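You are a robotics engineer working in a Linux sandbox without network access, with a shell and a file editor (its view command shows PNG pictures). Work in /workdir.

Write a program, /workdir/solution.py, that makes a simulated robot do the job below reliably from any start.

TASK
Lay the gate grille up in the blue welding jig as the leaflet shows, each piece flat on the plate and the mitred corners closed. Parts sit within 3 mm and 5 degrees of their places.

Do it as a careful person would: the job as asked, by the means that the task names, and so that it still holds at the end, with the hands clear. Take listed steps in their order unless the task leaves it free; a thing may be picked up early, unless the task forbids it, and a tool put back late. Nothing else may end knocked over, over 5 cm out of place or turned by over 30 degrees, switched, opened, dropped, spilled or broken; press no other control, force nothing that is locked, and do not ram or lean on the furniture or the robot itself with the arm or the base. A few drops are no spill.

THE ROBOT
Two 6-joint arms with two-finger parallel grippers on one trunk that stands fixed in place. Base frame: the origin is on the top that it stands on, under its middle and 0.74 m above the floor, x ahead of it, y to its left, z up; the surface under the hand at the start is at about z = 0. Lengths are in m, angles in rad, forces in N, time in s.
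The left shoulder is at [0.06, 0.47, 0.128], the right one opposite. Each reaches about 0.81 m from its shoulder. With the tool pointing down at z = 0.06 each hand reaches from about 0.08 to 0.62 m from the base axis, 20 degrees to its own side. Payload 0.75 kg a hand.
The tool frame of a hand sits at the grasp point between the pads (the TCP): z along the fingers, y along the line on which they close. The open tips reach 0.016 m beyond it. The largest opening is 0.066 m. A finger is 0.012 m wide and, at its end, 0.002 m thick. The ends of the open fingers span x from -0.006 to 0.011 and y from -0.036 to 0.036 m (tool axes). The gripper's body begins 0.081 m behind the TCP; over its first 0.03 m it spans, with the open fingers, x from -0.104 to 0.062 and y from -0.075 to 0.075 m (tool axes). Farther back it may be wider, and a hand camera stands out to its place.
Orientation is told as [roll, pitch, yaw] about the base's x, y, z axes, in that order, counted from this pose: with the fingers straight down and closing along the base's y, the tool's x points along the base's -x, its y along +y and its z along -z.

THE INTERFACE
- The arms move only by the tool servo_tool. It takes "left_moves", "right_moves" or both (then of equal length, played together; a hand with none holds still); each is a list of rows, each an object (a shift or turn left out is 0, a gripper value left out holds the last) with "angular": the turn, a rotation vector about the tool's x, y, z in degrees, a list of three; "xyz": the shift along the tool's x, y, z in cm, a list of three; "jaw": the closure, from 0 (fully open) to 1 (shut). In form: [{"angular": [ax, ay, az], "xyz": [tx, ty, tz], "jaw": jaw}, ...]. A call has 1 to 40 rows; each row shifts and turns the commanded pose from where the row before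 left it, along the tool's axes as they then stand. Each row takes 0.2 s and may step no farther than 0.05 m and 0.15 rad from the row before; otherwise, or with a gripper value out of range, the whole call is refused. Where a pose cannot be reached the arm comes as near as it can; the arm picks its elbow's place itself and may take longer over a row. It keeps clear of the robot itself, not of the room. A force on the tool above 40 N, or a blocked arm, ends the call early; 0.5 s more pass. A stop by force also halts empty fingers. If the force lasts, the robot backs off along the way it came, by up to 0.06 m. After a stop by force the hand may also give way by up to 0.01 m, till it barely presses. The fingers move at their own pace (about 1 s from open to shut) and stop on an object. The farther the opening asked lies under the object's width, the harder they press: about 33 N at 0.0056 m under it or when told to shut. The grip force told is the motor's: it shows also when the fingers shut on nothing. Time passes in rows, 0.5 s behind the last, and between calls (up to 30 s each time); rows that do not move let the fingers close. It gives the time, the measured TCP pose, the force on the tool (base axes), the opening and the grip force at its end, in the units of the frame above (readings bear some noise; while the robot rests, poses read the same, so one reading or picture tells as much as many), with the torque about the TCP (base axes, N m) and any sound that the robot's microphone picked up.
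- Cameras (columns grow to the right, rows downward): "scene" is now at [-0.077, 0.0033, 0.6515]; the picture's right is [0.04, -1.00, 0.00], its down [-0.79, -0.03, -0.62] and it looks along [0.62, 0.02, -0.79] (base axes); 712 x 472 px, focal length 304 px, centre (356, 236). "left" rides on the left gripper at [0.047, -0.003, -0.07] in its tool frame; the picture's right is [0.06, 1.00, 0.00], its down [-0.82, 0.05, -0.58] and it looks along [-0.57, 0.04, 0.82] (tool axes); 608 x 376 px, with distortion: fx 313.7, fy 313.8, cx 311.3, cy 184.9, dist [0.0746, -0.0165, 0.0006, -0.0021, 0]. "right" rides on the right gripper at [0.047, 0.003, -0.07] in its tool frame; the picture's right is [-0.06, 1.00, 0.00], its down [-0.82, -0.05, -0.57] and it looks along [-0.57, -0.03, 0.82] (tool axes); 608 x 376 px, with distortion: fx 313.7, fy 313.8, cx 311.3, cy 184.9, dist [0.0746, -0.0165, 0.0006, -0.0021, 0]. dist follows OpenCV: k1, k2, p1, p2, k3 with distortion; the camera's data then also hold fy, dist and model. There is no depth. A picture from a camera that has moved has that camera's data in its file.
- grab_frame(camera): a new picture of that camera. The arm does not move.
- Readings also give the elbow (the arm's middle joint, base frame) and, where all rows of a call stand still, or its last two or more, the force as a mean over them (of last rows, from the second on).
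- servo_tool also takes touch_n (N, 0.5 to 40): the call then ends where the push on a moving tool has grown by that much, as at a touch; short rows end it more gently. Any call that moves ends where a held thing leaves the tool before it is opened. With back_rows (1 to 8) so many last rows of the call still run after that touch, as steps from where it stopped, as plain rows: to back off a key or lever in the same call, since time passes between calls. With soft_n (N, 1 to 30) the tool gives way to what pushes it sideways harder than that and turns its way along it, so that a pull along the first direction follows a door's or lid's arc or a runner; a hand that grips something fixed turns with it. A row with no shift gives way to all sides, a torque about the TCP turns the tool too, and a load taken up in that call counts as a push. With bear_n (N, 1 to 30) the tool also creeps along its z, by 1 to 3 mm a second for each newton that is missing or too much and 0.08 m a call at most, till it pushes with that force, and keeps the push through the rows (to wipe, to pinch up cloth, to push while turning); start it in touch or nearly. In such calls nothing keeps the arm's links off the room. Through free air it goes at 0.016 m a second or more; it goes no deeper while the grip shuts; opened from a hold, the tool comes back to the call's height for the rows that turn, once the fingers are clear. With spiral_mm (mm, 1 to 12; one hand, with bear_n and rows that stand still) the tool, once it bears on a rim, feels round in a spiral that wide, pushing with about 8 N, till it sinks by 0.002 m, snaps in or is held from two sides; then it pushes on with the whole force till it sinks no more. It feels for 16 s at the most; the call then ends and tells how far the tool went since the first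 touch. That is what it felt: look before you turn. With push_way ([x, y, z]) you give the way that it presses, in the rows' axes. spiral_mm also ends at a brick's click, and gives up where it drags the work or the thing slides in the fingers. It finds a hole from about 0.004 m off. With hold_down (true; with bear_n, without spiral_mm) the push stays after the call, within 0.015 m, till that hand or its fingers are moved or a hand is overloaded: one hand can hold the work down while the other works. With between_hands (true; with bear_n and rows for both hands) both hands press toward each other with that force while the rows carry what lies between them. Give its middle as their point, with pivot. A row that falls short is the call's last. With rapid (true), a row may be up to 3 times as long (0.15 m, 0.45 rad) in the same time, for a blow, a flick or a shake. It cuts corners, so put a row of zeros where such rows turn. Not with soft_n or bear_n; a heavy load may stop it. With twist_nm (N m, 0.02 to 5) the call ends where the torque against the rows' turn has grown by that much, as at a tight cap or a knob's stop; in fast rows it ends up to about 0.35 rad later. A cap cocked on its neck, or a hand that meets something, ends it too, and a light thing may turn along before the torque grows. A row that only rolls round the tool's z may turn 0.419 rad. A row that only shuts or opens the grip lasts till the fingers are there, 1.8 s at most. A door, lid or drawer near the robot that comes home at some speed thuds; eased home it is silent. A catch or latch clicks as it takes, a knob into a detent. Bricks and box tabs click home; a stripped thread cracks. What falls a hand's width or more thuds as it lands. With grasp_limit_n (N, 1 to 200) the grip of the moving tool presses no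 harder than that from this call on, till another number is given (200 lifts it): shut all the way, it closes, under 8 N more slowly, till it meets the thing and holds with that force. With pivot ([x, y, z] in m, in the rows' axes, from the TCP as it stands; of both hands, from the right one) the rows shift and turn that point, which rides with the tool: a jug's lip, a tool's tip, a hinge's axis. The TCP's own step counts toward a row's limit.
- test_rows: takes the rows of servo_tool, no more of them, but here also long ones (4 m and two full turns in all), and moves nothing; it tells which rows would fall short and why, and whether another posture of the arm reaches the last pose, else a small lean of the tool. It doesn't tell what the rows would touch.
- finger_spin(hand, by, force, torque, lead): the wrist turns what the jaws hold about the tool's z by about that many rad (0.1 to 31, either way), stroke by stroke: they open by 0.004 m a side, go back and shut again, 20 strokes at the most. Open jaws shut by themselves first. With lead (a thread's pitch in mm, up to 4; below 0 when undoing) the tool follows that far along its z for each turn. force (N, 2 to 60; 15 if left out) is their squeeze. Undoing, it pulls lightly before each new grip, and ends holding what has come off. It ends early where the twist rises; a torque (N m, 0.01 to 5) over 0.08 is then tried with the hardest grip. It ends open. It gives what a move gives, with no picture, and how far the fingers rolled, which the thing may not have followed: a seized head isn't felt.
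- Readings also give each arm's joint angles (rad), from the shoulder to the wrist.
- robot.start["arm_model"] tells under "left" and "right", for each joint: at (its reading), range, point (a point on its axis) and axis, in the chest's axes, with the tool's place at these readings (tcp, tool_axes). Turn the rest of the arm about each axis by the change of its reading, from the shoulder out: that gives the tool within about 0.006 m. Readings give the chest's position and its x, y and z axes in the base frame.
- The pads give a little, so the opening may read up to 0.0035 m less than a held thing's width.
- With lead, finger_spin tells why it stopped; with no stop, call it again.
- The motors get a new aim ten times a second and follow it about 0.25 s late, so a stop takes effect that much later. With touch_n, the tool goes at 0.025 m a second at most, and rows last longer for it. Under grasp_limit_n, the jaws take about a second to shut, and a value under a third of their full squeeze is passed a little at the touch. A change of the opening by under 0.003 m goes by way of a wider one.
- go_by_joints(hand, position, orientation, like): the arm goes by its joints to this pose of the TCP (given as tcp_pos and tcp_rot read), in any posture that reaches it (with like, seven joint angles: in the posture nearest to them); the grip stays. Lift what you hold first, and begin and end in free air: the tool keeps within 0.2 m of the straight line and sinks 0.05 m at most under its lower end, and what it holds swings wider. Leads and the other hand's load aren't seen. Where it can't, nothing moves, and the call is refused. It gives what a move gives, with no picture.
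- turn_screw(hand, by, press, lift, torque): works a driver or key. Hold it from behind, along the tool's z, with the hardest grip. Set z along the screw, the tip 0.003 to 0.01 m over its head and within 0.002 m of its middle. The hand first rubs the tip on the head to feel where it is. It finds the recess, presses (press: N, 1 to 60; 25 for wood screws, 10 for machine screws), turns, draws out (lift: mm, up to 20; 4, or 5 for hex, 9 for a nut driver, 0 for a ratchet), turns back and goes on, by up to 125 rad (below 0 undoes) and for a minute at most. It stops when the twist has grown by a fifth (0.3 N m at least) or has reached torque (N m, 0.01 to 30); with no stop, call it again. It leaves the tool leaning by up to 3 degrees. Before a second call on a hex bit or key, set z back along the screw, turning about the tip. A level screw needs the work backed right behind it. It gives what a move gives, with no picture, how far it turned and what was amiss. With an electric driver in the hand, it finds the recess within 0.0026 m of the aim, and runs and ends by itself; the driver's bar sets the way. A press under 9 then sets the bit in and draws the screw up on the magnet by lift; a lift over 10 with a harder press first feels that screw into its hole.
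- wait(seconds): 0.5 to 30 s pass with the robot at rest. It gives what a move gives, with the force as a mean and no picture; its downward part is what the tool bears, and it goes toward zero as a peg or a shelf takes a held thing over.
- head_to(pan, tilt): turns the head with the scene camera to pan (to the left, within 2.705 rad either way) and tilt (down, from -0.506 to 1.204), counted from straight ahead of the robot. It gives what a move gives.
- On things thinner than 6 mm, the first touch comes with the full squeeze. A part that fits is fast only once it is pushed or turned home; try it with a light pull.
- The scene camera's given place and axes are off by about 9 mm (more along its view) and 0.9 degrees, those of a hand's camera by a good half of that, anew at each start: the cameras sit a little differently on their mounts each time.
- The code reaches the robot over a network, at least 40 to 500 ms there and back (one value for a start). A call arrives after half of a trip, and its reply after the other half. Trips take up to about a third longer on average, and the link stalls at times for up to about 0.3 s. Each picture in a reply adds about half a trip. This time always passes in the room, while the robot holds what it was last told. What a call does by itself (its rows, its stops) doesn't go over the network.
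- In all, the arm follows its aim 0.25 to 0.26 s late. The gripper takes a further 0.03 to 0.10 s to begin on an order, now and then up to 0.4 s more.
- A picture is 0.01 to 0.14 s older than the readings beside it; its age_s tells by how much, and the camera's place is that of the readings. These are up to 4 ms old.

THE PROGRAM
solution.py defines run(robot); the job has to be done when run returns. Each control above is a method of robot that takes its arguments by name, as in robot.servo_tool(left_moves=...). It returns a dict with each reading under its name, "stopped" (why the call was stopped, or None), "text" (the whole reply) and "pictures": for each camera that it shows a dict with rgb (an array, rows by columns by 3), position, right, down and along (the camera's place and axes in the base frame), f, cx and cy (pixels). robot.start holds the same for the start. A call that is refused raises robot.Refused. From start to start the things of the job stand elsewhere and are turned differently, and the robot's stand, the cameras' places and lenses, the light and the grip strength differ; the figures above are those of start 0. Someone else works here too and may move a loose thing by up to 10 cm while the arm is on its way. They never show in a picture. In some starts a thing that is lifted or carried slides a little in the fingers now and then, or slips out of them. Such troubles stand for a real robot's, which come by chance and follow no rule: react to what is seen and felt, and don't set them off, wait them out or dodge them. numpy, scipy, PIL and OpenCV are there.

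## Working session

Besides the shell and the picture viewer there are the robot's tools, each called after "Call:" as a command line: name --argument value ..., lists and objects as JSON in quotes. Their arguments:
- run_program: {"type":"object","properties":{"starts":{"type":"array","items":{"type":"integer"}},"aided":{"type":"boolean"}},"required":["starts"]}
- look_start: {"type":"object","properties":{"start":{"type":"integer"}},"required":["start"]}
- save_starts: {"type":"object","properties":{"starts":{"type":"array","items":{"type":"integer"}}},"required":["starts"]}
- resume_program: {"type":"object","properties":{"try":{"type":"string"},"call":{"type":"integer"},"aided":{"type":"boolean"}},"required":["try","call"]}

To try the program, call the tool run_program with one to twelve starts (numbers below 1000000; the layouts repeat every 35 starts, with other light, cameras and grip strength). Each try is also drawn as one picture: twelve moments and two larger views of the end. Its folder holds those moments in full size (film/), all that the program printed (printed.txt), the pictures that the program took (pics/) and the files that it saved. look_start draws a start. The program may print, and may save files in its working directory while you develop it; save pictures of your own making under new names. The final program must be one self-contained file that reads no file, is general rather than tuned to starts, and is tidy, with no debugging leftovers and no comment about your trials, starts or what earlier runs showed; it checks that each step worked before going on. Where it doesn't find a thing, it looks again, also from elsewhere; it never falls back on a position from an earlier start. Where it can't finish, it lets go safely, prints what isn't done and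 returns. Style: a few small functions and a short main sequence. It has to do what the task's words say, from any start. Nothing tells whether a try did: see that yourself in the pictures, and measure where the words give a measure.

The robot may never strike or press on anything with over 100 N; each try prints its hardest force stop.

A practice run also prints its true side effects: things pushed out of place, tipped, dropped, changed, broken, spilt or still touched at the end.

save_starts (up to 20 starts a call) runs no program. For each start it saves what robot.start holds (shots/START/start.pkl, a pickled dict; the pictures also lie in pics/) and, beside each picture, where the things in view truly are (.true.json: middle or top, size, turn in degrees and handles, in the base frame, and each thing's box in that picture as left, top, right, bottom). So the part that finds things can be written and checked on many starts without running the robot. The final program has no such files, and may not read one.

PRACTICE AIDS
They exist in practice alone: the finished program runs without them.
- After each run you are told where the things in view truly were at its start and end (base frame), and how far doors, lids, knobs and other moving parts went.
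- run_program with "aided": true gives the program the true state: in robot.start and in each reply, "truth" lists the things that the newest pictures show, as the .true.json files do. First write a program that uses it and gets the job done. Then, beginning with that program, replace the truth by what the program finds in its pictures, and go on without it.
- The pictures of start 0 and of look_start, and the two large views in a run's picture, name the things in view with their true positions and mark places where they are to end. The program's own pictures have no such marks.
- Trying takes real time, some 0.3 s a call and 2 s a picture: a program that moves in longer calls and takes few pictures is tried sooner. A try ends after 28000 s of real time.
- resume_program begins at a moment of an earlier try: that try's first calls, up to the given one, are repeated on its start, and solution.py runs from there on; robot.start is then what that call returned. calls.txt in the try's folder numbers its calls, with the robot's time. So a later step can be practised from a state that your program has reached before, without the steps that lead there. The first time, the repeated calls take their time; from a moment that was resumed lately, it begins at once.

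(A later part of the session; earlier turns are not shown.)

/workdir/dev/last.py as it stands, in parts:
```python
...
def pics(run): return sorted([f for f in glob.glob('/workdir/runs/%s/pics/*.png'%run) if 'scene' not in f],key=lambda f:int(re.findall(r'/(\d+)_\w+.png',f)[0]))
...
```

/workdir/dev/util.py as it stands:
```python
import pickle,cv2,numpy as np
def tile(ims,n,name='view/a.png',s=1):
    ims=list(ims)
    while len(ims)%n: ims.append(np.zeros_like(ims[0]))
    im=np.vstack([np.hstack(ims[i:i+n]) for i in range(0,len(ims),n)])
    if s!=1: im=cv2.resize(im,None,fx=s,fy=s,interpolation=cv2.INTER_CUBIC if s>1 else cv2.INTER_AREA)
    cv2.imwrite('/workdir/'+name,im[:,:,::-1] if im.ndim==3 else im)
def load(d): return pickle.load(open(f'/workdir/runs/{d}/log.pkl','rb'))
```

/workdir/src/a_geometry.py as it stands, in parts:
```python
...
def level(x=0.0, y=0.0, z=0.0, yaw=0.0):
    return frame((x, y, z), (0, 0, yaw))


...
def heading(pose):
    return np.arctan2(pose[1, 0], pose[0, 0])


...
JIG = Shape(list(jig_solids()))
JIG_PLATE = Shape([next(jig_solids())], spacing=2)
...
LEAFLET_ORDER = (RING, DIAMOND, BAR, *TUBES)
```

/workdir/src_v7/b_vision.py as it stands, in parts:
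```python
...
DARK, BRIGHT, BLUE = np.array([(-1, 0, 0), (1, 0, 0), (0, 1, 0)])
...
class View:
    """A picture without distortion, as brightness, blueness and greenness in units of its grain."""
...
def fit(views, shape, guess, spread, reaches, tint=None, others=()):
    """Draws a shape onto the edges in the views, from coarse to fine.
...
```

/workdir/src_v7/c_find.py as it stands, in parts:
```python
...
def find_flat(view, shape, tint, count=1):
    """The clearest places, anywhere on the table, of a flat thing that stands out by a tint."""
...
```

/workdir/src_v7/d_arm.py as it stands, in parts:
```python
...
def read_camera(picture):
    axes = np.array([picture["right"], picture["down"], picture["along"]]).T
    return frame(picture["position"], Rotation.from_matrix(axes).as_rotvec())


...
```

View /workdir/runs/024_start521/film.png

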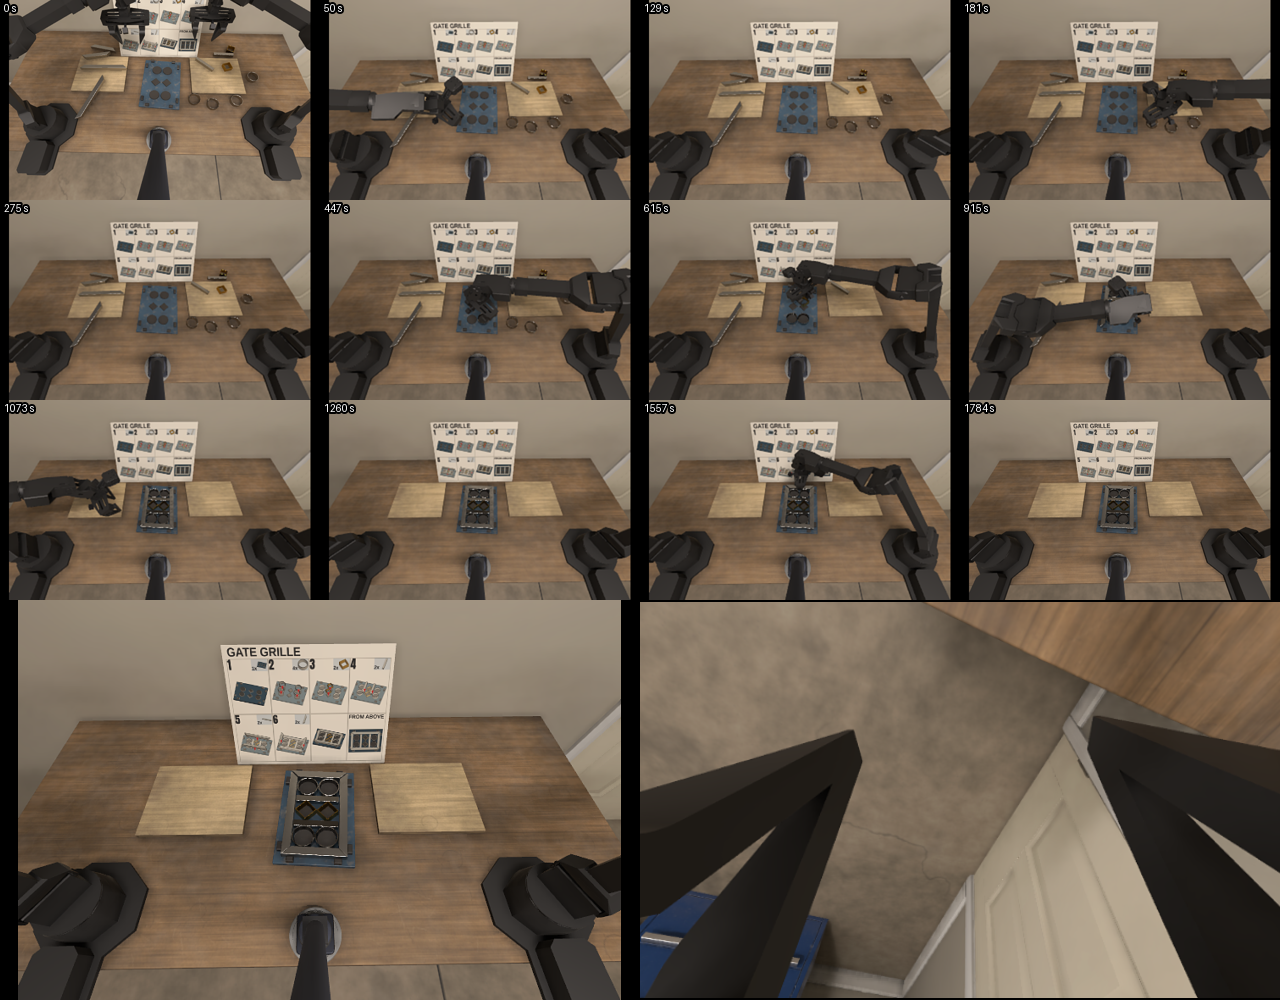

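```bash
cd /workdir; ls runs/024_start521; cat runs/024_start521/printed.txt; ls runs/024_start521/pics | tail -30; cat dev/last.py; tail -60 runs/024_start521/calls.txt | cut -c1-150
```

```text
calls.txt
film
film.png
pics
printed.txt
solution.py
Not done: a mitred corner is still open.
851_left.json
851_left.png
854_left.json
854_left.png
860_right.json
860_right.png
863_right.json
863_right.png
868_left.json
868_left.png
871_left.json
871_left.png
877_right.json
877_right.png
894_right.json
894_right.png
897_right.json
897_right.png
902_left.json
902_left.png
906_left.json
906_left.png
909_left.json
909_left.png
912_left.json
912_left.png
918_right.json
918_right.png
921_right.json
921_right.png
from util import *
import sys,glob,re
def pics(run): return sorted([f for f in glob.glob('/workdir/runs/%s/pics/*.png'%run) if 'scene' not in f],key=lambda f:int(re.findall(r'/(\d+)_\w+.png',f)[0]))
if __name__=='__main__':
    n=int(sys.argv[1])
    tile([cv2.imread(f)[:,:,::-1] for r in sys.argv[2:] for f in pics(r)[-n:]],3,s=.75)
806 1633.4 s test_rows
807 1638.7 s servo_tool
808 1638.8 s grab_frame
809 1646.8 s servo_tool
810 1646.9 s test_rows
811 1655.5 s servo_tool
812 1655.6 s grab_frame
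813 1656.3 s test_rows
814 1660.1 s servo_tool
815 1660.2 s grab_frame
816 1670.3 s servo_tool
817 1672.1 s servo_tool
818 1672.3 s test_rows
819 1681.0 s servo_tool
820 1682.4 s servo_tool
821 1682.5 s grab_frame
822 1683.8 s servo_tool
823 1685.2 s servo_tool
824 1686.3 s servo_tool
825 1687.3 s servo_tool
826 1689.0 s servo_tool
827 1690.2 s servo_tool
828 1691.2 s servo_tool
829 1692.2 s servo_tool
830 1693.4 s servo_tool
831 1694.6 s servo_tool
832 1695.6 s servo_tool
833 1697.4 s servo_tool
834 1699.0 s servo_tool
835 1700.4 s servo_tool
836 1700.5 s test_rows
837 1707.0 s servo_tool
838 1707.1 s grab_frame
839 1707.9 s test_rows
840 1711.7 s servo_tool
841 1711.8 s grab_frame
842 1721.0 s servo_tool
843 1723.0 s servo_tool
844 1723.1 s test_rows
845 1729.5 s servo_tool
846 1729.6 s grab_frame
847 1730.4 s test_rows
848 1736.3 s servo_tool
849 1736.4 s grab_frame
850 1737.0 s test_rows
851 1739.2 s servo_tool
852 1739.3 s grab_frame
853 1740.1 s test_rows
854 1748.5 s servo_tool
855 1748.6 s grab_frame
856 1758.1 s servo_tool
857 1759.3 s servo_tool
858 1759.5 s test_rows
859 1768.1 s servo_tool
860 1769.9 s servo_tool
861 1770.0 s grab_frame
862 1770.6 s test_rows
863 1775.8 s servo_tool
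864 1776.0 s grab_frame
865 1784.2 s servo_tool
```

```bash
cd /workdir/dev; python3 - <<'E'
from last import *
fs=pics('024_start521')[-8:]
print(fs)
tile([cv2.imread(f)[:,:,::-1] for f in fs],2,s=1.0)
E
```

```text
['/workdir/runs/024_start521/pics/894_right.png', '/workdir/runs/024_start521/pics/897_right.png', '/workdir/runs/024_start521/pics/902_left.png', '/workdir/runs/024_start521/pics/906_left.png', '/workdir/runs/024_start521/pics/909_left.png', '/workdir/runs/024_start521/pics/912_left.png', '/workdir/runs/024_start521/pics/918_right.png', '/workdir/runs/024_start521/pics/921_right.png']
```

View /workdir/view/a.png

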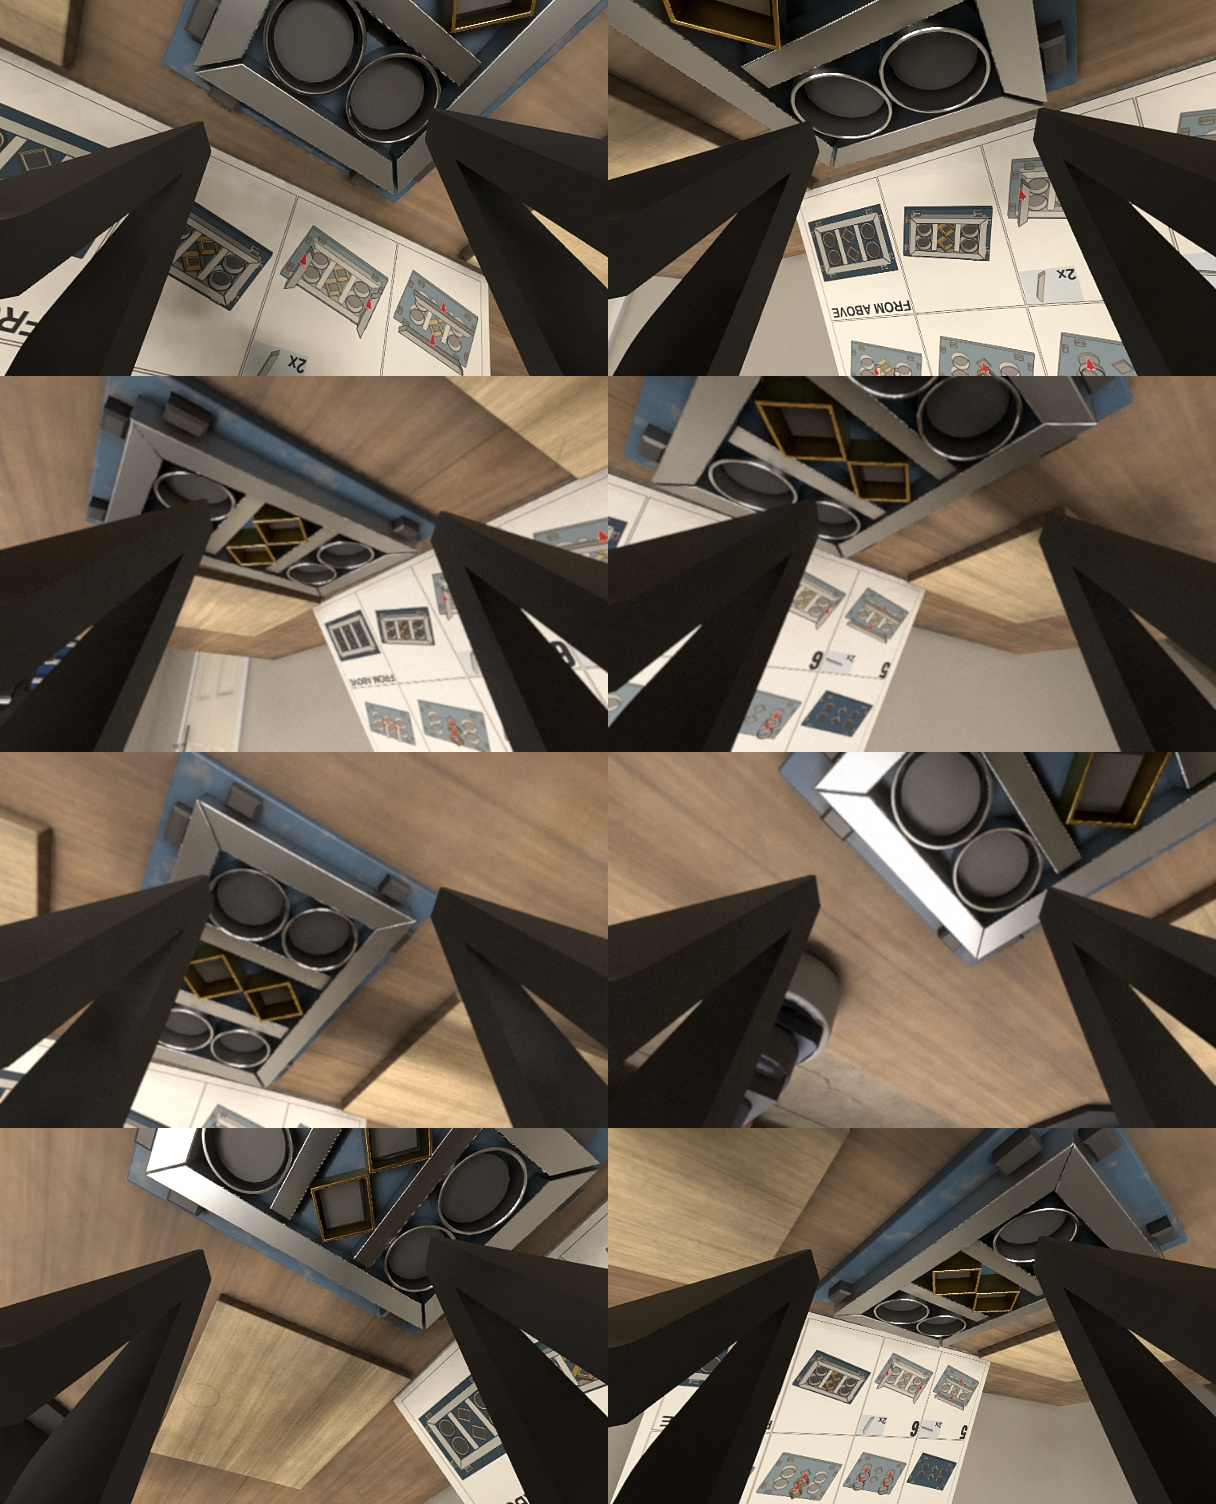

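```bash
cd /workdir; cp solution.py dev/solution_v8.py; cat src/z_log.py; cat src/build.sh; cat > solution.py <<'E'
import json
def run(robot):
    r = robot.grab_frame(camera="scene")
    for t in r.get("truth", []) if isinstance(r.get("truth"), list) else [r.get("truth")]:
        print(json.dumps(t, default=str)[:400])
E
```

```text
import pickle, time, traceback
np.set_printoptions(precision=1, suppress=True, linewidth=200)
U = np.r_[[1000] * 3, [57.3] * 3]
LOG, NOTES, STATE = [], [], dict(clock=0, truth=None, pics=0, calls=0)
def note(*a): NOTES.append('%6.1f c%d p%d ' % (STATE['clock'], STATE['calls'], STATE['pics']) + ' '.join(map(str, a)))
class Spy:
    def __init__(s, r): s._r = r; s.start = r.start; s.Refused = r.Refused
    def __getattr__(s, name):
        def call(**k):
            r = getattr(s._r, name)(**k); STATE['calls'] += 1
            STATE['clock'] = r.get('clock', STATE['clock'])
            if name == 'grab_frame':
                STATE['pics'] += 1; STATE['truth'] = r.get('truth')
                p = r['pictures'][k['camera']]; p['id'] = STATE['pics']
                LOG.append(('pic', p['id'], k['camera'], {a: (cv2.imencode('.png', b)[1] if a == 'rgb' else b) for a, b in p.items()}, r.get('truth')))
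            if name == 'test_rows': STATE['tests'] = STATE.get('tests', 0) + 1
            elif r.get('stopped') or any(w in r.get('text', '') for w in ('short by', 'thud', 'sound', 'heard')):
                note('!!', name, r.get('stopped'), [l[:150] for l in r['text'].split('\n') if any(w in l for w in ('short by', 'thud', 'sound', 'heard'))][:2])
            return r
        return call
_vi = View.__init__
def _init(s, p, pose): _vi(s, p, pose); s.id = p.get('id'); s.gap = None
View.__init__ = _init
def pack(v): return (v.id, v.pose.copy(), v.gap)
def wrap(owner, name, after):
    old = owner[name] if isinstance(owner, dict) else getattr(owner, name)
    def new(*a, **k):
        t = time.process_time(); r = old(*a, **k); STATE['cpu'] = time.process_time() - t; after(r, *a, **k); return r
    owner.__setitem__(name, new) if isinstance(owner, dict) else setattr(owner, name, new)
def _view(v, arm): v.gap = (arm.gap, arm.tips); LOG.append(('view', pack(v)))
wrap(Arm, 'view', _view)
wrap(Bench, 'overview', lambda v, b, *a: LOG.append(('view', pack(v))))
wrap(Arm, 'follow', lambda r, a, path, *x, **k: LOG.append(('follow', a.side, len(path), path[-1], a.tips, a.sag.copy(), a.lead.copy(), a.calibration.joints(path[-1]) - a.joints, a.reply[a.side + '_contact_force'], STATE['clock'])))
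_learn = Calibration.learn
def _l(c, q, t): LOG.append(('learn', c.side, q, t, c.tips(q), STATE['pics'])); _learn(c, q, t)
Calibration.learn = _l
wrap(Arm, 'find_eye', lambda r, a: note('eye', a.side, r))
def show(T): return '%s y%.1f t%.1f' % (T[:3, 3] * 1000, np.degrees(heading(T)), np.degrees(np.arccos(np.clip(T[2, 2], -1, 1))))
FITS = []
wrap(globals(), 'locate', lambda r, views, piece, *a: FITS.append((piece.name, *r)))
VIEWS = []
wrap(globals(), 'two_views', lambda r, *a, **k: VIEWS.extend(map(pack, r)))
def _ident(ok, bench, likely, pieces, guess, reach):
    r = FITS[-len(pieces):]
    LOG.append(('inspect', [k.name for k in pieces], guess, VIEWS[-2:], r, [(k.name, T) for k, T in bench.pieces()], reach))
    note('inspect', ok, *['%s %.2f' % (k, f) for k, T, f in r], show(max(r, key=lambda a: a[2])[1]))
wrap(globals(), 'identify', _ident)
wrap(globals(), 'survey', lambda r, bench: (STATE.update(bench=bench), LOG.append(('bench', bench.jig, bench.boards, bench.furniture[2][1], bench.head_error))))
wrap(globals(), 'find_jig', lambda r, v, g: note('find_jig %.2f' % r[1], between(g, r[0]) * U))
wrap(globals(), 'sight_jig', lambda r, v, g, o: note('  sight %.2f' % r[1], between(g, r[0]) * U))
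def truly(part):
    b = STATE['bench']; tr = STATE['truth'] or []
    for t in tr:
        if 'jig' in t['name']: STATE['jig'] = t
    P = [t for t in tr if all(w in t['name'] for w in part.piece.name.split()) and 'board' not in t['name']]
    if not P or 'jig' not in STATE: return lambda T: ''
    j = STATE['jig']; W = b.jig @ inv(level(*j['centre'][:2], 0, heading(b.jig) + np.arctan(np.tan(np.radians(j['yaw']) - heading(b.jig)))))
    def f(T):
        t = min(P, key=lambda t: norm(apply(W, np.array(t['centre'])) - T[:3, 3]))
        return 'true-est %s tilt %s' % (T[:3, :3].T @ (apply(W, np.array(t['centre'])) - T[:3, 3]) * 1000, t['tilt'])
    return f
wrap(globals(), 'plan', lambda r, b, part, g: note('PLAN', part.piece.name, '%s %s -> %s grasp %s lean %.1f' % (r.arm.side, show(r.pose), show(r.goal), (between(uprights(r.pose), r.grasp @ DOWN) * U).round(), np.arccos(min(1, r.lean[2, 2]))), 'cpu%.1f' % STATE['cpu']))
LAST = []
wrap(globals(), 'fit', lambda r, views, shape, guess, *a, **k: LAST.append((getattr(shape, 'name', ''), guess, *r)))
_ll = last_look
def last_look(b, part, m):
    LAST.clear(); before = part.pose
    try: _ll(b, part, m)
    finally:
        if LAST: note('look', (between(before, LAST[-1][2]) * U)[:3], '%.2f' % LAST[-1][3], truly(part)(part.pose)); LOG.append(('look', part.piece.name, STATE['pics'], (before, *LAST[-1][2:])))
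wrap(globals(), 'take_hold', lambda r, b, part, m: note('hold gap %.1f' % (m.arm.gap * 1000), (between(inv(m.grasp), r) * U)[:3]))
def _ch(r, arm, view, piece, held): note('check %.2f' % max(f[3] for f in LAST[-8:]), between(held, r) * U if r is not held else 'same', truly(Part(piece, 0))(arm.tips @ r)); LOG.append(('check', piece.name, STATE['pics'], held, r, arm.tips))
wrap(globals(), 'check_hold', _ch)
def _mv(name):
    old = getattr(Arm, name)
    def new(arm, goal, *a, **k):
        c = STATE['calls']; r = old(arm, goal, *a, **k); note('  %s z%.0f n%d' % (name, goal[2, 3] * 1000, STATE['calls'] - c), '' if r else 'BLOCKED', (between(goal, arm.tips) * U)[:3], 'F', np.array(arm.reply[arm.side + '_contact_force']).round()); return r
    setattr(Arm, name, new)
_mv('settle'); _mv('press')
_review = review
SCORES = []
wrap(globals(), 'relocate', lambda r, *a: SCORES.append('%.2f' % r[1]))
def review(b, part, arm=None):
    before, others = part.pose, [(k.name, T) for k, T in b.pieces(part)]; SCORES.clear(); VIEWS.clear(); _review(b, part, arm)
    LOG.append(('review', part.piece.name, before, VIEWS[:4], part.pose, others))
    note('review', part.piece.name, 'place %s' % part.place if part in b.parts else 'LOST', *SCORES, 'jig', show(inv(b.jig) @ part.pose), 'gap%.1f' % (part.gap * 1000) if part.gap else '', truly(part)(part.pose))
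_glance = glance
def glance(b, *a):
    LAST.clear(); _glance(b, *a)
    if LAST: note('glance', *['%s%d' % (f[0][0], f[3] * 100) for f in LAST], *['UNSURE ' + p.piece.name for p in b.parts if p.unsure and p.piece not in TUBES])
_ti = Trouble.__init__
Trouble.__init__ = lambda s, *a: (_ti(s, *a), note('TROUBLE', *a))[0]
def logged(main):
    def run(robot):
        began = time.time()
        try:
            main(Spy(robot))
        except Exception: NOTES.append(traceback.format_exc()); print(traceback.format_exc()[-500:])
        note('END cpu %.0f tests %d wall %.0f' % (time.process_time(), STATE.get('tests', 0), time.time() - began))
        pickle.dump(LOG, open('log.pkl', 'wb')); open('notes.txt', 'w').write('\n'.join(NOTES) + '\n')
    return run
run = logged(run)
cd /workdir/src; if [ "$1" = final ]; then cat [a-y]_*.py > ../solution.py; else cat [a-y]_*.py z_log.py $1 > ../solution.py; fi; cd ..; python3 -B -c "import solution"
```

Call:
resume_program --try "024_start521" --call 865 --aided true

```text
start 521: the program ran to its end; ended at 1784 s after 1 calls; force stops 0; side effects: none; picture: runs/025_start521/film.png
truly, at the start (base frame, m): 
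truly, at the end (base frame, m):
```

```bash
cd /workdir; cp dev/solution_v8.py solution.py; cat runs/025_start521/printed.txt; ls runs/025_start521 runs/025_start521/pics
```

```text
runs/025_start521:
calls.txt
film
film.png
pics
printed.txt
solution.py

runs/025_start521/pics:
924_scene.json
924_scene.png
```

```bash
cd /workdir/dev; cat util.py | head -60; cat ../runs/024_start521/pics/894_right.json; cat > meas.py <<'E'
import sys,json,glob,re
sys.path.insert(0,'/workdir/dev')
from solution_v8 import *
np.set_printoptions(precision=1,suppress=True,linewidth=200)
def load(f):
    p=json.load(open(f[:-4]+'.json')); p['rgb']=cv2.imread(f)[:,:,::-1]; return p
def allpics(run): return sorted(glob.glob('/workdir/runs/%s/pics/*.png'%run),key=lambda f:int(re.findall(r'/(\d+)_\w+.png',f)[0]))
def jigof(run):
    for f in [f for f in allpics(run) if 'scene' in f][1:]:
        p=load(f); v=View(p,read_camera(p))
        for g in find_flat(v,JIG_PLATE,BLUE):
            pose,found=fit([v],JIG,g,[0.02,0.02,0.008,0.01,0.01,0.1],(2,1.5,1,1))
            if found>.4: return level(*pose[:2,3],0,heading(pose))
if __name__=='__main__':
    run=sys.argv[1]; n=int(sys.argv[2])
    J=jigof(run); print(J[:3,3]*1000,np.degrees(heading(J)))
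    everything=[(k,J@pl) for k in LEAFLET_ORDER for pl in k.places]
    print([f.split('/')[-1][:-4] for f in allpics(run)[-n:]])
E
python3 meas.py 024_start521 75
```

```text
import pickle,cv2,numpy as np
def tile(ims,n,name='view/a.png',s=1):
    ims=list(ims)
    while len(ims)%n: ims.append(np.zeros_like(ims[0]))
    im=np.vstack([np.hstack(ims[i:i+n]) for i in range(0,len(ims),n)])
    if s!=1: im=cv2.resize(im,None,fx=s,fy=s,interpolation=cv2.INTER_CUBIC if s>1 else cv2.INTER_AREA)
    cv2.imwrite('/workdir/'+name,im[:,:,::-1] if im.ndim==3 else im)
def load(d): return pickle.load(open(f'/workdir/runs/{d}/log.pkl','rb'))
{"position": [0.3215, -0.0567, 0.2109], "right": [-0.5136, 0.8578, -0.0235], "down": [0.7007, 0.4349, 0.5656], "along": [0.4954, 0.274, -0.8243], "f": 313.7, "cx": 311.3, "cy": 184.9, "fy": 313.8, "dist": [0.0746, -0.0165, 0.0006, -0.0021, 0], "model": "radial", "age_s": 0.041}[281.1   7.6   0. ] 177.02557936369382
['532_left', '536_left', '546_left', '554_left', '558_left', '570_left', '573_left', '577_left', '580_left', '590_left', '597_left', '599_left', '612_left', '615_left', '619_left', '622_left', '628_right', '631_right', '635_left', '639_left', '642_left', '649_left', '651_left', '664_left', '667_left', '670_left', '673_left', '677_left', '680_left', '686_right', '689_right', '693_left', '696_left', '703_right', '719_right', '722_right', '727_left', '730_left', '733_left', '737_left', '743_right', '746_right', '750_left', '753_left', '760_right', '776_right', '779_right', '784_left', '787_left', '790_left', '793_left', '800_right', '803_right', '807_left', '810_left', '816_right', '837_right', '840_right', '845_left', '848_left', '851_left', '854_left', '860_right', '863_right', '868_left', '871_left', '877_right', '894_right', '897_right',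 '902_left', '906_left', '909_left', '912_left', '918_right', '921_right']
```

```bash
cd /workdir; sh src/build.sh; cat dev/n.sh
```

```text
# usage: n.sh run from to [grep]
grep -v test_rows /workdir/runs/$1/notes.txt | grep -n '' | sed -n "$2,$3p" | grep -E "${4:-.}" | sed -E 's/cpu[0-9.]+//; s/ +/ /g; s/\[ /[/g; s/\. / /g; s/\.\]/]/g; s/^([0-9]+): ?[0-9.]+ c[0-9]+/\1/; s/true-est/te/' | cut -c1-170
```

Call:
run_program --starts '[521,556,591]' --aided true

```text
start 521: the program ran to its end; ended at 1606 s after 829 calls; force stops 0; side effects: none; picture: runs/026_start521/film.png
truly, at the start (base frame, m): 
truly, at the end (base frame, m): blue welding jig middle [0.283, -0.005, 0.012], turned 176.0 degrees; grille ring middle [0.21, -0.028, 0.022], turned 3.0 degrees; grille ring middle [0.214, 0.027, 0.022], turned 41.0 degrees; grille ring middle [0.352, -0.037, 0.022], turned -93.0 degrees; grille ring middle [0.355, 0.018, 0.022], turned -4.0 degrees; grille diamond middle [0.285, 0.022, 0.022], turned 41.0 degrees; grille diamond middle [0.281, -0.032, 0.022], turned 42.0 degrees; grille bar middle [0.248, -0.003, 0.02], turned -94.0 degrees; grille bar middle [0.319, -0.008, 0.02], turned -94.0 degrees; long mitred tube middle [0.279, -0.071, 0.022], turned -4.0 degrees; long mitred tube middle [0.286, 0.061, 0.022], turned 176.0 degrees; short mitred tube middle [0.174, 0.001, 0.022], turned -94.0 degrees; short mitred tube middle [0.391, -0.011, 0.022], turned 86.0 degrees
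Trying again: the ring is not where it was.

start 556: the program ran to its end; ended at 2572 s after 1192 calls; force stops 0; side effects: none; picture: runs/026_start556/film.png
truly, at the start (base frame, m): 
truly, at the end (base frame, m): 
Trying again: right arm: stopped in row 11 (right hand): the held thing left the tool.
Trying again: the fingers do not get down beside the diamond.

start 591: the program ran to its end; ended at 2243 s after 1168 calls; force stops 0; side effects: none; picture: runs/026_start591/film.png
truly, at the start (base frame, m): 
truly, at the end (base frame, m): blue welding jig middle [0.283, -0.005, 0.012], turned 176.0 degrees; grille ring middle [0.21, -0.028, 0.022], turned 4.0 degrees; grille ring middle [0.356, 0.018, 0.022], turned 10.0 degrees; grille ring middle [0.214, 0.027, 0.022], turned -62.0 degrees; grille ring middle [0.352, -0.037, 0.022], turned -7.0 degrees; grille diamond middle [0.285, 0.022, 0.022], turned 41.0 degrees; grille diamond middle [0.281, -0.032, 0.022], turned 41.0 degrees; grille bar middle [0.319, -0.007, 0.02], turned -94.0 degrees; grille bar middle [0.248, -0.002, 0.02], turned -94.0 degrees; long mitred tube middle [0.287, 0.061, 0.022], turned 177.0 degrees; long mitred tube middle [0.278, -0.071, 0.022], turned -4.0 degrees; short mitred tube middle [0.173, 0.001, 0.022], turned -94.0 degrees; short mitred tube middle [0.391, -0.013, 0.022], turned 86.0 degrees
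Trying again: right arm: stopped in row 8 (right hand): the held thing left the tool.
Trying again: right arm: stopped in row 20 (right hand): the held thing left the tool.
Trying again: the bar is not where it was.
Trying again: the short tube slipped out.
Trying again: the short tube slipped out.
```

```bash
cd /workdir; cp dev/solution_v8.py solution.py; for r in 026_start521 026_start556 026_start591; do echo == $r; sh dev/n.sh $r 1 5000 "review (long|short) tube place [01]|PLAN (short|long)" | tail -32 | cut -c1-130; done
```

```text
== 026_start521
203 p138 PLAN long tube left [353.8 303.3 24.8] y91.9 t0.0 -> [277.7 -57.3 22 ] y177.1 t0.0 grasp [16 0 -3 18 0 179] lean 0.0 
220 p143 review long tube place 0 0.70 jig [-1 65.4 21.7] y0.2 t0.0 te [-0.5 -0.3 0.3] tilt 0
222 p145 PLAN long tube left [185.8 330.5 21.4] y-21.8 t6.1 -> [284.3 72.6 22 ] y-2.9 t0.0 grasp [16 0 -3 0 -0 0] lean 0.0 
239 p150 review long tube place 1 0.65 jig [-0.8 -65 21.7] y-179.7 t0.0 
241 p152 PLAN short tube left [493 337.8 9.9] y78.4 t0.0 -> [172.2 13.2 22 ] y87.1 t0.0 grasp [0 0 1 0 -0 0] lean 0.0 
258 p157 review short tube place 0 0.79 jig [108.5 -0.9 21.7] y-90.0 t0.0 gap1.1 te [-2.5 0.6 0.3] tilt 0
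262 p159 review long tube place 0 0.78 jig [-0.1 65.6 21.7] y0.2 t0.0 te [-1.5 -0.6 0.3] tilt 0
266 p161 review long tube place 1 0.61 jig [-1.1 -65.7 21.7] y179.8 t0.0 te [-0.6 -0.5 0.3] tilt 0
268 p163 PLAN short tube left [427.9 358.6 23.8] y-78.7 t0.0 -> [389.9 2.1 22 ] y-92.9 t0.0 grasp [0 0 1 0 -11 0] lean 0.0 
286 p168 review short tube place 1 0.83 jig [-109.3 -1.1 21.7] y90.1 t0.0 gap1.4 
290 p170 review short tube place 0 0.78 jig [108.8 -0.1 21.7] y-89.7 t0.0 gap1.0 
294 p172 review long tube place 0 0.84 jig [0 65.7 21.7] y0.2 t0.0 
298 p174 review long tube place 1 0.71 jig [0.7 -66.3 21.7] y-179.9 t0.0 
302 p176 review short tube place 1 0.82 jig [-109.3 -1 21.7] y90.1 t0.0 gap1.4 
303 p176 PLAN short tube right [390.3 3.1 21.7] y-92.8 t0.0 -> [390.3 3.1 21.7] y-92.8 t0.0 grasp [0 0 5 0 -0 0] lean 0.0 
313 p179 review short tube place 1 0.86 jig [-108.1 -1.3 21.7] y89.8 t0.0 gap0.7 te [-0.2 0.1 0.3] tilt 0
317 p181 review short tube place 0 0.81 jig [109.2 -0.4 21.7] y-89.9 t0.0 gap0.8 te [-2 -0.1 0.3] tilt 0
321 p183 review long tube place 0 0.84 jig [0.6 66.1 21.7] y-0.0 t0.0 te [-1.2 0 0.3] tilt 0
325 p185 review long tube place 1 0.71 jig [0.6 -66.3 21.7] y-179.9 t0.0 te [-1 -0.3 0.3] tilt 0
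== 026_start556
299 p176 review short tube place 0 0.77 jig [109.4 1.3 21.7] y-90.1 t0.0 gap0.6 te [0.7 -0.2 0.3] tilt 0
307 p180 review long tube place 1 0.74 jig [1 -65.9 21.7] y-179.9 t0.0 te [-0.6 0.2 0.3] tilt 0
311 p182 review long tube place 0 0.85 jig [-0.7 67 21.7] y0.1 t0.0 te [1.1 -0.8 0.3] tilt 0
316 p184 PLAN short tube right [388.5 0.6 21.7] y-92.6 t0.0 -> [388.5 0.6 21.7] y-92.6 t0.0 grasp [0 0 5 18 0 179] lean 0.0 
327 p187 review short tube place 1 0.85 jig [-107.9 -1.3 21.7] y90.0 t0.0 gap1.8 
331 p189 review short tube place 0 0.75 jig [109.3 1.3 21.7] y-90.1 t0.0 gap0.6 
335 p191 review long tube place 0 0.87 jig [1 66.9 21.7] y-0.0 t0.0 
339 p193 review long tube place 1 0.75 jig [1.2 -65.9 21.7] y-179.9 t0.0 
343 p195 review short tube place 0 0.76 jig [109.3 1.4 21.7] y-90.2 t0.0 gap0.6 
344 p195 PLAN short tube right [170.7 5.7 21.7] y87.6 t0.0 -> [170.7 5.7 21.7] y87.6 t0.0 grasp [0 0 5 0 -0 0] lean 0.0 
354 p198 review short tube place 0 0.83 jig [109.2 0.7 21.7] y-89.5 t0.0 gap0.8 te [0.1 0.1 0.3] tilt 0
358 p200 review long tube place 0 0.86 jig [0.7 66.9 21.7] y0.1 t0.0 te [-0.3 -0.7 0.3] tilt 0
362 p202 review short tube place 1 0.89 jig [-108.1 -1.4 21.7] y89.9 t0.0 gap1.5 te [1.8 0.2 0.3] tilt 0
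366 p204 review long tube place 1 0.75 jig [1.2 -65.9 21.7] y-179.9 t0.0 te [-0.5 0.1 0.3] tilt 0
370 p206 review short tube place 0 0.77 jig [109.5 0.6 21.7] y-89.5 t0.0 gap0.6 te [0 -0.2 0.3] tilt 0
371 p206 PLAN short tube right [170.6 6.4 21.7] y88.3 t0.0 -> [170.6 6.4 21.7] y88.3 t0.0 grasp [0 0 5 0 -0 0] lean 0.0 
381 p209 review short tube place 0 0.84 jig [109.2 0.5 21.7] y-89.4 t0.0 gap0.7 
385 p211 review long tube place 0 0.87 jig [0.6 66.9 21.7] y0.0 t0.0 
393 p215 review long tube place 1 0.75 jig [1.2 -65.9 21.7] y-179.9 t0.0 
397 p217 review short tube place 1 0.79 jig [-108.3 -1 21.7] y89.8 t0.0 gap1.3 
401 p219 review short tube place 0 0.77 jig [109.4 0.6 21.7] y-89.5 t0.0 gap0.6 
402 p219 PLAN short tube right [170.7 6.4 21.7] y88.3 t0.0 -> [170.7 6.4 21.7] y88.3 t0.0 grasp [0 0 5 0 -0 0] lean 0.0 
412 p222 review short tube place 0 0.82 jig [109 0.8 21.7] y-89.6 t0.0 gap0.7 te [0.2 -0.7 0.3] tilt 0
416 p224 review long tube place 0 0.86 jig [0.5 67 21.7] y0.0 t0.0 te [-0.1 -0.8 0.3] tilt 0
420 p226 review short tube place 1 0.90 jig [-108.2 -1.2 21.7] y90.0 t0.0 gap1.5 te [1.7 0.1 0.3] tilt 0
424 p228 review long tube place 1 0.76 jig [0.9 -65.9 21.7] y-180.0 t0.0 te [0.3 0.2 0.3] tilt 0
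428 p230 review short tube place 0 0.78 jig [108.6 -0.2 21.7] y-89.6 t0.0 gap1.0 te [-0.7 -0.4 0.3] tilt 0
429 p230 PLAN short tube right [171.5 7.2 21.7] y88.2 t0.0 -> [171.5 7.2 21.7] y88.2 t0.0 grasp [0 0 5 0 -0 0] lean 0.0 
439 p233 review short tube place 0 0.82 jig [109 -0.6 21.7] y-89.9 t0.0 gap0.7 
443 p235 review long tube place 0 0.85 jig [0.4 67 21.7] y0.0 t0.0 
447 p237 review short tube place 1 0.89 jig [-108.1 -1.3 21.7] y90.0 t0.0 gap1.5 
451 p239 review long tube place 1 0.75 jig [0.7 -65.9 21.7] y-179.9 t0.0 
== 026_start591
334 p173 review long tube place 1 0.79 jig [0.1 -66 21.7] y-180.0 t0.0 te [-0.5 0.1 0.3] tilt 0
338 p175 review short tube place 0 0.88 jig [109.4 -1.1 21.7] y-90.0 t0.0 gap1.0 te [-2.7 -0.2 0.3] tilt 0
343 p179 review long tube place 0 0.80 jig [0.3 66.9 21.7] y0.1 t0.0 te [0.1 -0.7 0.3] tilt 0
345 p181 PLAN short tube left [474.3 355.3 7.8] y-89.6 t0.0 -> [400.8 -11.7 22 ] y-93.5 t0.0 grasp [0 0 1 0 -23 0] lean 0.0 
363 p186 review short tube place 1 0.92 jig [-110.3 -1.1 21.7] y90.0 t0.0 gap2.5 
367 p188 review long tube place 1 0.87 jig [-0.3 -65.8 21.7] y-179.9 t0.0 
371 p190 review short tube place 0 0.86 jig [109.4 -0.6 21.7] y-90.0 t0.0 gap1.0 
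375 p192 review long tube place 0 0.76 jig [-0.3 66.2 21.7] y-0.1 t0.0 
379 p194 review short tube place 1 0.78 jig [-110.4 -1.4 21.7] y89.8 t0.0 gap2.2 
380 p194 PLAN short tube right [402.2 -10.3 21.7] y-93.7 t0.0 -> [402.2 -10.3 21.7] y-93.7 t0.0 grasp [0 0 1 18 0 179] lean 0.0 
390 p197 review short tube place 1 0.80 jig [-110.3 -0.1 21.7] y89.8 t0.0 gap1.7 
394 p199 review long tube place 1 0.86 jig [-0 -65.9 21.7] y-179.8 t0.0 
398 p201 review short tube place 0 0.87 jig [109.4 -0.6 21.7] y-90.0 t0.0 gap1.1 
404 p205 review long tube place 0 0.53 0.77 jig [-0.8 66.4 21.7] y0.0 t0.0 
408 p207 review short tube place 1 0.81 jig [-110.1 0 21.7] y89.9 t0.0 gap1.6 
409 p207 PLAN short tube right [401.9 -11.8 21.7] y-93.6 t0.0 -> [401.9 -11.8 21.7] y-93.6 t0.0 grasp [0 0 1 18 0 179] lean 0.0 
419 p210 review short tube place 1 0.80 jig [-110.2 1.1 21.7] y89.8 t0.0 gap2.5 te [-0.8 0.1 0.3] tilt 0
423 p212 review long tube place 1 0.86 jig [0.8 -65.9 21.7] y-179.9 t0.0 te [0.2 0.2 0.3] tilt 0
427 p214 review short tube place 0 0.87 jig [109.5 -0.6 21.7] y-90.2 t0.0 gap0.9 te [-2.2 -0.3 0.3] tilt 0
431 p216 review long tube place 0 0.77 jig [-0.2 66.2 21.7] y-0.2 t0.0 te [0.6 -0.1 0.3] tilt 0
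435 p218 review short tube place 1 0.83 jig [-110.2 1.2 21.7] y89.9 t0.0 gap2.5 te [-0.9 0.1 0.3] tilt 0
436 p218 PLAN short tube right [401.9 -13 21.7] y-93.6 t0.0 -> [401.9 -13 21.7] y-93.6 t0.0 grasp [0 0 5 0 -0 0] lean 0.0 
446 p221 review short tube place 1 0.79 jig [-108.1 1.5 21.7] y89.7 t0.0 gap1.5 te [-1 0.2 0.3] tilt 0
450 p223 review long tube place 1 0.84 jig [0 -65.9 21.7] y-179.7 t0.0 te [-0.6 0.2 0.3] tilt 0
454 p225 review short tube place 0 0.87 jig [109.4 -0.6 21.7] y-90.1 t0.0 gap0.7 te [-1.2 -0.2 0.3] tilt 0
458 p227 review long tube place 0 0.77 jig [0.6 67 21.7] y-0.0 t0.0 te [-0.2 -0.8 0.3] tilt 0
462 p229 review short tube place 0 0.86 jig [109.6 -0.6 21.7] y-90.2 t0.0 gap0.8 te [-1.2 -0.4 0.3] tilt 0
463 p229 PLAN short tube right [182.6 2.2 21.7] y86.3 t0.0 -> [182.6 2.2 21.7] y86.3 t0.0 grasp [0 0 5 0 -0 0] lean 0.0 
473 p232 review short tube place 0 0.79 jig [110 -0.3 21.7] y-89.7 t0.0 gap1.2 te [-2 0.2 0.3] tilt 0
477 p234 review long tube place 1 0.84 jig [0.3 -66.1 21.7] y-179.8 t0.0 te [-0.3 0.1 0.3] tilt 0
481 p236 review short tube place 1 0.83 jig [-108.1 1 21.7] y89.7 t0.0 gap1.3 te [-0.6 0.1 0.3] tilt 0
485 p238 review long tube place 0 0.78 jig [0.4 66.9 21.7] y0.0 t0.0 te [-0.1 -0.7 0.3] tilt 0
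```

```bash
cd /workdir; for r in runs/021_* runs/022_*; do n=$(basename $r); echo "== $n $(sh dev/n.sh $n 1 9000 'review short tube place [01]|PLAN short' | awk '/PLAN/{printf "P "} /review/{g="0"; for(i=1;i<=NF;i++) if($i ~ /^gap/) g=substr($i,4); printf "%s:%s ", $7, g}')"; done
```

```text
== 021_start301 P 0:1.5 P 1:0.9 0:1.2 
== 021_start317 P 0:1.2 P 1:1.0 0:1.1 
== 021_start318 P 0:1.4 P P 1:1.2 0:1.3 0:1.2 
== 021_start319 P 0:0.8 P P 0:1.1 P P 0:1.1 P 1:0.9 0:1.1 
== 021_start320 P 0:1.1 P P 1:1.1 0:1.2 
== 021_start324 
== 021_start329 P 0:1.6 P 1:0.6 0:1.5 0:1.5 P 0:0.3 1:0.4 
== 021_start330 P 0:1.5 P 1:0.9 0:1.3 0:1.2 
== 021_start332 P 0:0.6 P P 1:0.9 0:0.9 
== 021_start334 P 0:0.5 P 1:0.3 0:0.5 
== 021_start342 P 1:0.6 P 0:2.1 1:0.6 0:2.1 P 0:1.4 1:0.6 0:1.7 P 0:1.3 1:0.5 0:1.6 P 0:1.4 1:0.5 0:1.6 P 0:1.2 1:0.6 
== 021_start346 P 0:1.1 P 0:1.2 P 1:2.2 0:1.0 0:1.0 P 0:0.6 1:1.6 0:1.1 P 0:0.5 1:1.6 0:0.9 P 0:0.3 1:1.5 0:0.9 P 0:0.7 1:1.5 
== 022_start324 P 0:1.1 P P 1:0.7 0:1.0 
== 022_start350 P 0:0.6 P P 1:1.3 0:0.4 0:0.4 P 0:0.4 1:1.1 
== 022_start356 P 1:0.8 P 0:1.0 1:0.9 
== 022_start357 P 0:1.1 P 1:1.0 0:0.8 
== 022_start360 P 0:0.8 P P 1:0.6 0:0.6 
== 022_start361 P 0:1.5 P P 1:1.2 0:1.4 0:1.5 P 0:1.0 1:1.2 
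== 022_start362 P 0:0.9 P P 1:1.0 0:1.0 
== 022_start363 P 0:0.7 P P 1:1.0 0:0.8 
== 022_start366 P 0:1.4 P P 1:1.4 0:1.5 1:1.2 P 1:1.1 0:1.3 P 0:1.3 1:0.9 P 1:1.3 0:0.8 1:1.3 P 1:1.1 0:1.1 
== 022_start368 P 0:1.7 P P 1:1.2 0:1.5 0:1.6 P 0:1.0 1:1.2 
== 022_start370 P 0:1.1 P P 1:0.7 0:1.0 
== 022_start378 P P 0:0.6 P 1:0.9 0:0.7 
```

```bash
cd /workdir; sh dev/n.sh 026_start591 345 363; sh dev/n.sh 026_start591 380 390;  sh dev/n.sh 026_start591 409 419; sh dev/n.sh 026_start591 436 446; sh dev/n.sh 026_start591 463 473; echo; sh dev/n.sh 026_start556 344 354; sh dev/n.sh 026_start556 371 381
```

```text
345 p181 PLAN short tube left [474.3 355.3 7.8] y-89.6 t0.0 -> [400.8 -11.7 22 ] y-93.5 t0.0 grasp [0 0 1 0 -23 0] lean 0.0 
346 p182 look [0.1 -0.4 0 ] 0.84 te [-0.5 -1.2 2.2] tilt 0
347 p182 settle z28 n1 [1 0.5 0.9] F [1 -0 1]
348 p182 press z16 n1 [0.4 0.1 -0.7] F [1 0 0]
349 p182 settle z9 n1 [0.9 0.2 -0.5] F [0 -1 2]
350 p182 hold gap 19.2 [0.4 0 0.3]
351 p183 check 0.87 same te [-1.4 -0.5 2.5] tilt 0
352 p184 check 0.85 same te [-1 0.3 1.2] tilt 0
353 p184 sight 0.83 [-0 -0.3 -0.3 -0 -0 -0.1]
354 p184 settle z49 n4 [-0.1 0.5 -0 ] F [3 -4 -2]
355 p184 settle z37 n2 [-1.6 0.2 -0.8] F [0 -0 -0]
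356 p184 press z35 n1 [0.9 0.9 1.6] F [4 -5 -3]
357 p184 press z29 n1 [-0.7 -0.5 0.8] F [-1 0 -1]
358 p184 settle z23 n4 [-0 0 -0.3] F [2 -3 -0]
359 p184 press z23 n1 [0.1 3.1 -1.7] F [7 -8 -3]
360 p185 sight 0.74 [-0.2 -0.4 -0.6 -0.1 -0 -0.1]
361 p186 sight 0.72 [0.1 -0.4 -0.3 0 -0.1 0.1]
362 p186 glance r73 r74
363 p186 review short tube place 1 0.92 jig [-110.3 -1.1 21.7] y90.0 t0.0 gap2.5 
380 p194 PLAN short tube right [402.2 -10.3 21.7] y-93.7 t0.0 -> [402.2 -10.3 21.7] y-93.7 t0.0 grasp [0 0 1 18 0 179] lean 0.0 
381 p195 look [-0.1 -0.1 0.1] 0.83 
382 p195 settle z42 n2 [0.3 -0.2 -1.1] F [3 4 -2]
383 p195 press z30 n1 [-0.1 -0.4 -0 ] F [1 0 0]
384 p195 settle z23 n2 [1.2 0.3 0.9] F [-0 -0 3]
385 p195 hold gap 19.2 [-1.5 0 1.9]
386 p195 press z22 n1 [0.5 -3 0.4] F [7 6 -1]
387 p196 sight 0.63 [-0 0.5 0.1 0 -0.1 -0 ]
388 p197 sight 0.65 [-0.1 -0.2 -0.2 0 -0 -0 ]
389 p197 glance d63 r64 r66
390 p197 review short tube place 1 0.80 jig [-110.3 -0.1 21.7] y89.8 t0.0 gap1.7 
409 p207 PLAN short tube right [401.9 -11.8 21.7] y-93.6 t0.0 -> [401.9 -11.8 21.7] y-93.6 t0.0 grasp [0 0 1 18 0 179] lean 0.0 
410 p208 look [0 0.1 0 ] 0.77 
411 p208 settle z42 n1 [-0.4 -0.3 -0.8] F [0 1 1]
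412 p208 press z30 n1 [-1.5 -0.5 0.3] F [0 0 1]
413 p208 settle z23 n1 [-0.1 -0.3 0.5] F [-0 1 2]
414 p208 hold gap 19.2 [0.5 0 1.3]
415 p208 press z23 n1 [1.7 -2.7 0.5] F [5 7 -1]
416 p209 sight 0.63 [-0 0 0.3 0 -0 -0 ]
417 p210 sight 0.64 [-0.1 -0.1 -0.1 0 0 0.1]
418 p210 glance d63 r64 r66
419 p210 review short tube place 1 0.80 jig [-110.2 1.1 21.7] y89.8 t0.0 gap2.5 te [-0.8 0.1 0.3] tilt 0
436 p218 PLAN short tube right [401.9 -13 21.7] y-93.6 t0.0 -> [401.9 -13 21.7] y-93.6 t0.0 grasp [0 0 5 0 -0 0] lean 0.0 
437 p219 look [0.1 0.3 0.1] 0.87 te [-1 -0.2 0.3] tilt 0
438 p219 settle z45 n1 [0.7 0.2 -2.9] F [3 4 0]
439 p219 press z33 n1 [0.1 0.4 0.7] F [1 0 1]
440 p219 settle z26 n1 [0.4 0.6 0 ] F [1 0 1]
441 p219 hold gap 19.2 [-1 0 2.8]
442 p219 press z24 n1 [-0.9 2.9 1 ] F [6 6 -1]
443 p220 sight 0.65 [-0.3 -0.3 -0.6 0 0 -0.1]
444 p221 sight 0.58 [-0.2 -0.5 -0.2 0.1 -0 0.1]
445 p221 glance r63 r68
446 p221 review short tube place 1 0.79 jig [-108.1 1.5 21.7] y89.7 t0.0 gap1.5 te [-1 0.2 0.3] tilt 0
463 p229 PLAN short tube right [182.6 2.2 21.7] y86.3 t0.0 -> [182.6 2.2 21.7] y86.3 t0.0 grasp [0 0 5 0 -0 0] lean 0.0 
464 p230 look [-0.1 0.1 -0 ] 0.83 te [-1.1 -0.5 0.3] tilt 0
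465 p230 settle z45 n2 [0.2 0.9 -1 ] F [0 0 1]
466 p230 press z33 n1 [0.8 0.5 0.7] F [-1 -1 1]
467 p230 settle z26 n2 [0.7 -0.6 -1.2] F [-0 1 1]
468 p230 hold gap 19.2 [1 0 0.4]
469 p230 press z27 n1 [-0.6 4.4 0.9] F [-1 0 -2]
470 p231 sight 0.59 [0.5 -0.2 -0.5 0 -0.1 0 ]
471 p232 sight 0.45 [-0.2 0.2 -0.2 -0.2 0.1 -0 ]
472 p232 glance d65 r62 r66 l62 b72
473 p232 review short tube place 0 0.79 jig [110 -0.3 21.7] y-89.7 t0.0 gap1.2 te [-2 0.2 0.3] tilt 0

344 p195 PLAN short tube right [170.7 5.7 21.7] y87.6 t0.0 -> [170.7 5.7 21.7] y87.6 t0.0 grasp [0 0 5 0 -0 0] lean 0.0 
345 p196 look [0.2 -0.2 0.1] 0.80 
346 p196 settle z45 n1 [0.4 0.3 1.7] F [0 -0 2]
347 p196 press z33 n1 [0.5 0.5 0.6] F [-1 0 1]
348 p196 settle z26 n1 [0.7 0.7 0.4] F [0 0 1]
349 p196 hold gap 19.4 [0.9 0 1.2]
350 p196 press z26 n1 [0.7 4.3 0.9] F [-2 -6 2]
351 p197 sight 0.68 [0 -0.1 -0.4 0.1 -0.1 -0 ]
352 p198 sight 0.55 [0 -0.3 -0.1 -0.1 0.2 -0 ]
353 p198 glance d68 r66 r67 l77 b75
354 p198 review short tube place 0 0.83 jig [109.2 0.7 21.7] y-89.5 t0.0 gap0.8 te [0.1 0.1 0.3] tilt 0
371 p206 PLAN short tube right [170.6 6.4 21.7] y88.3 t0.0 -> [170.6 6.4 21.7] y88.3 t0.0 grasp [0 0 5 0 -0 0] lean 0.0 
372 p207 look [0.2 -0.3 0.1] 0.84 te [-0.2 0.1 0.2] tilt 0
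373 p207 settle z45 n1 [-0.5 0.1 0.2] F [-0 0 0]
374 p207 press z33 n1 [-0.7 0.2 -0.5] F [0 1 0]
375 p207 settle z26 n1 [-0.5 0.2 0.5] F [0 -0 0]
376 p207 hold gap 19.4 [-0.4 0 1.8]
377 p207 press z26 n1 [0.4 4.6 1 ] F [-1 -4 -0]
378 p208 sight 0.65 [-0.3 -0.5 -0.2 0 -0 0 ]
379 p209 sight 0.53 [0.2 -0.2 0 -0.1 0.1 0 ]
380 p209 glance d67 r66 r68 l79 b79
381 p209 review short tube place 0 0.84 jig [109.2 0.5 21.7] y-89.4 t0.0 gap0.7 
```

```bash
cd /workdir/dev; python3 - <<'E'
from last import *
fs=['/workdir/runs/024_start521/pics/%s.png'%n for n in ('651_left','664_left','703_right','719_right','760_right','776_right','816_right','837_right','877_right')]
tile([cv2.imread(f)[:,:,::-1] for f in fs],3,s=.8)
E
```

```text
(no output)
```

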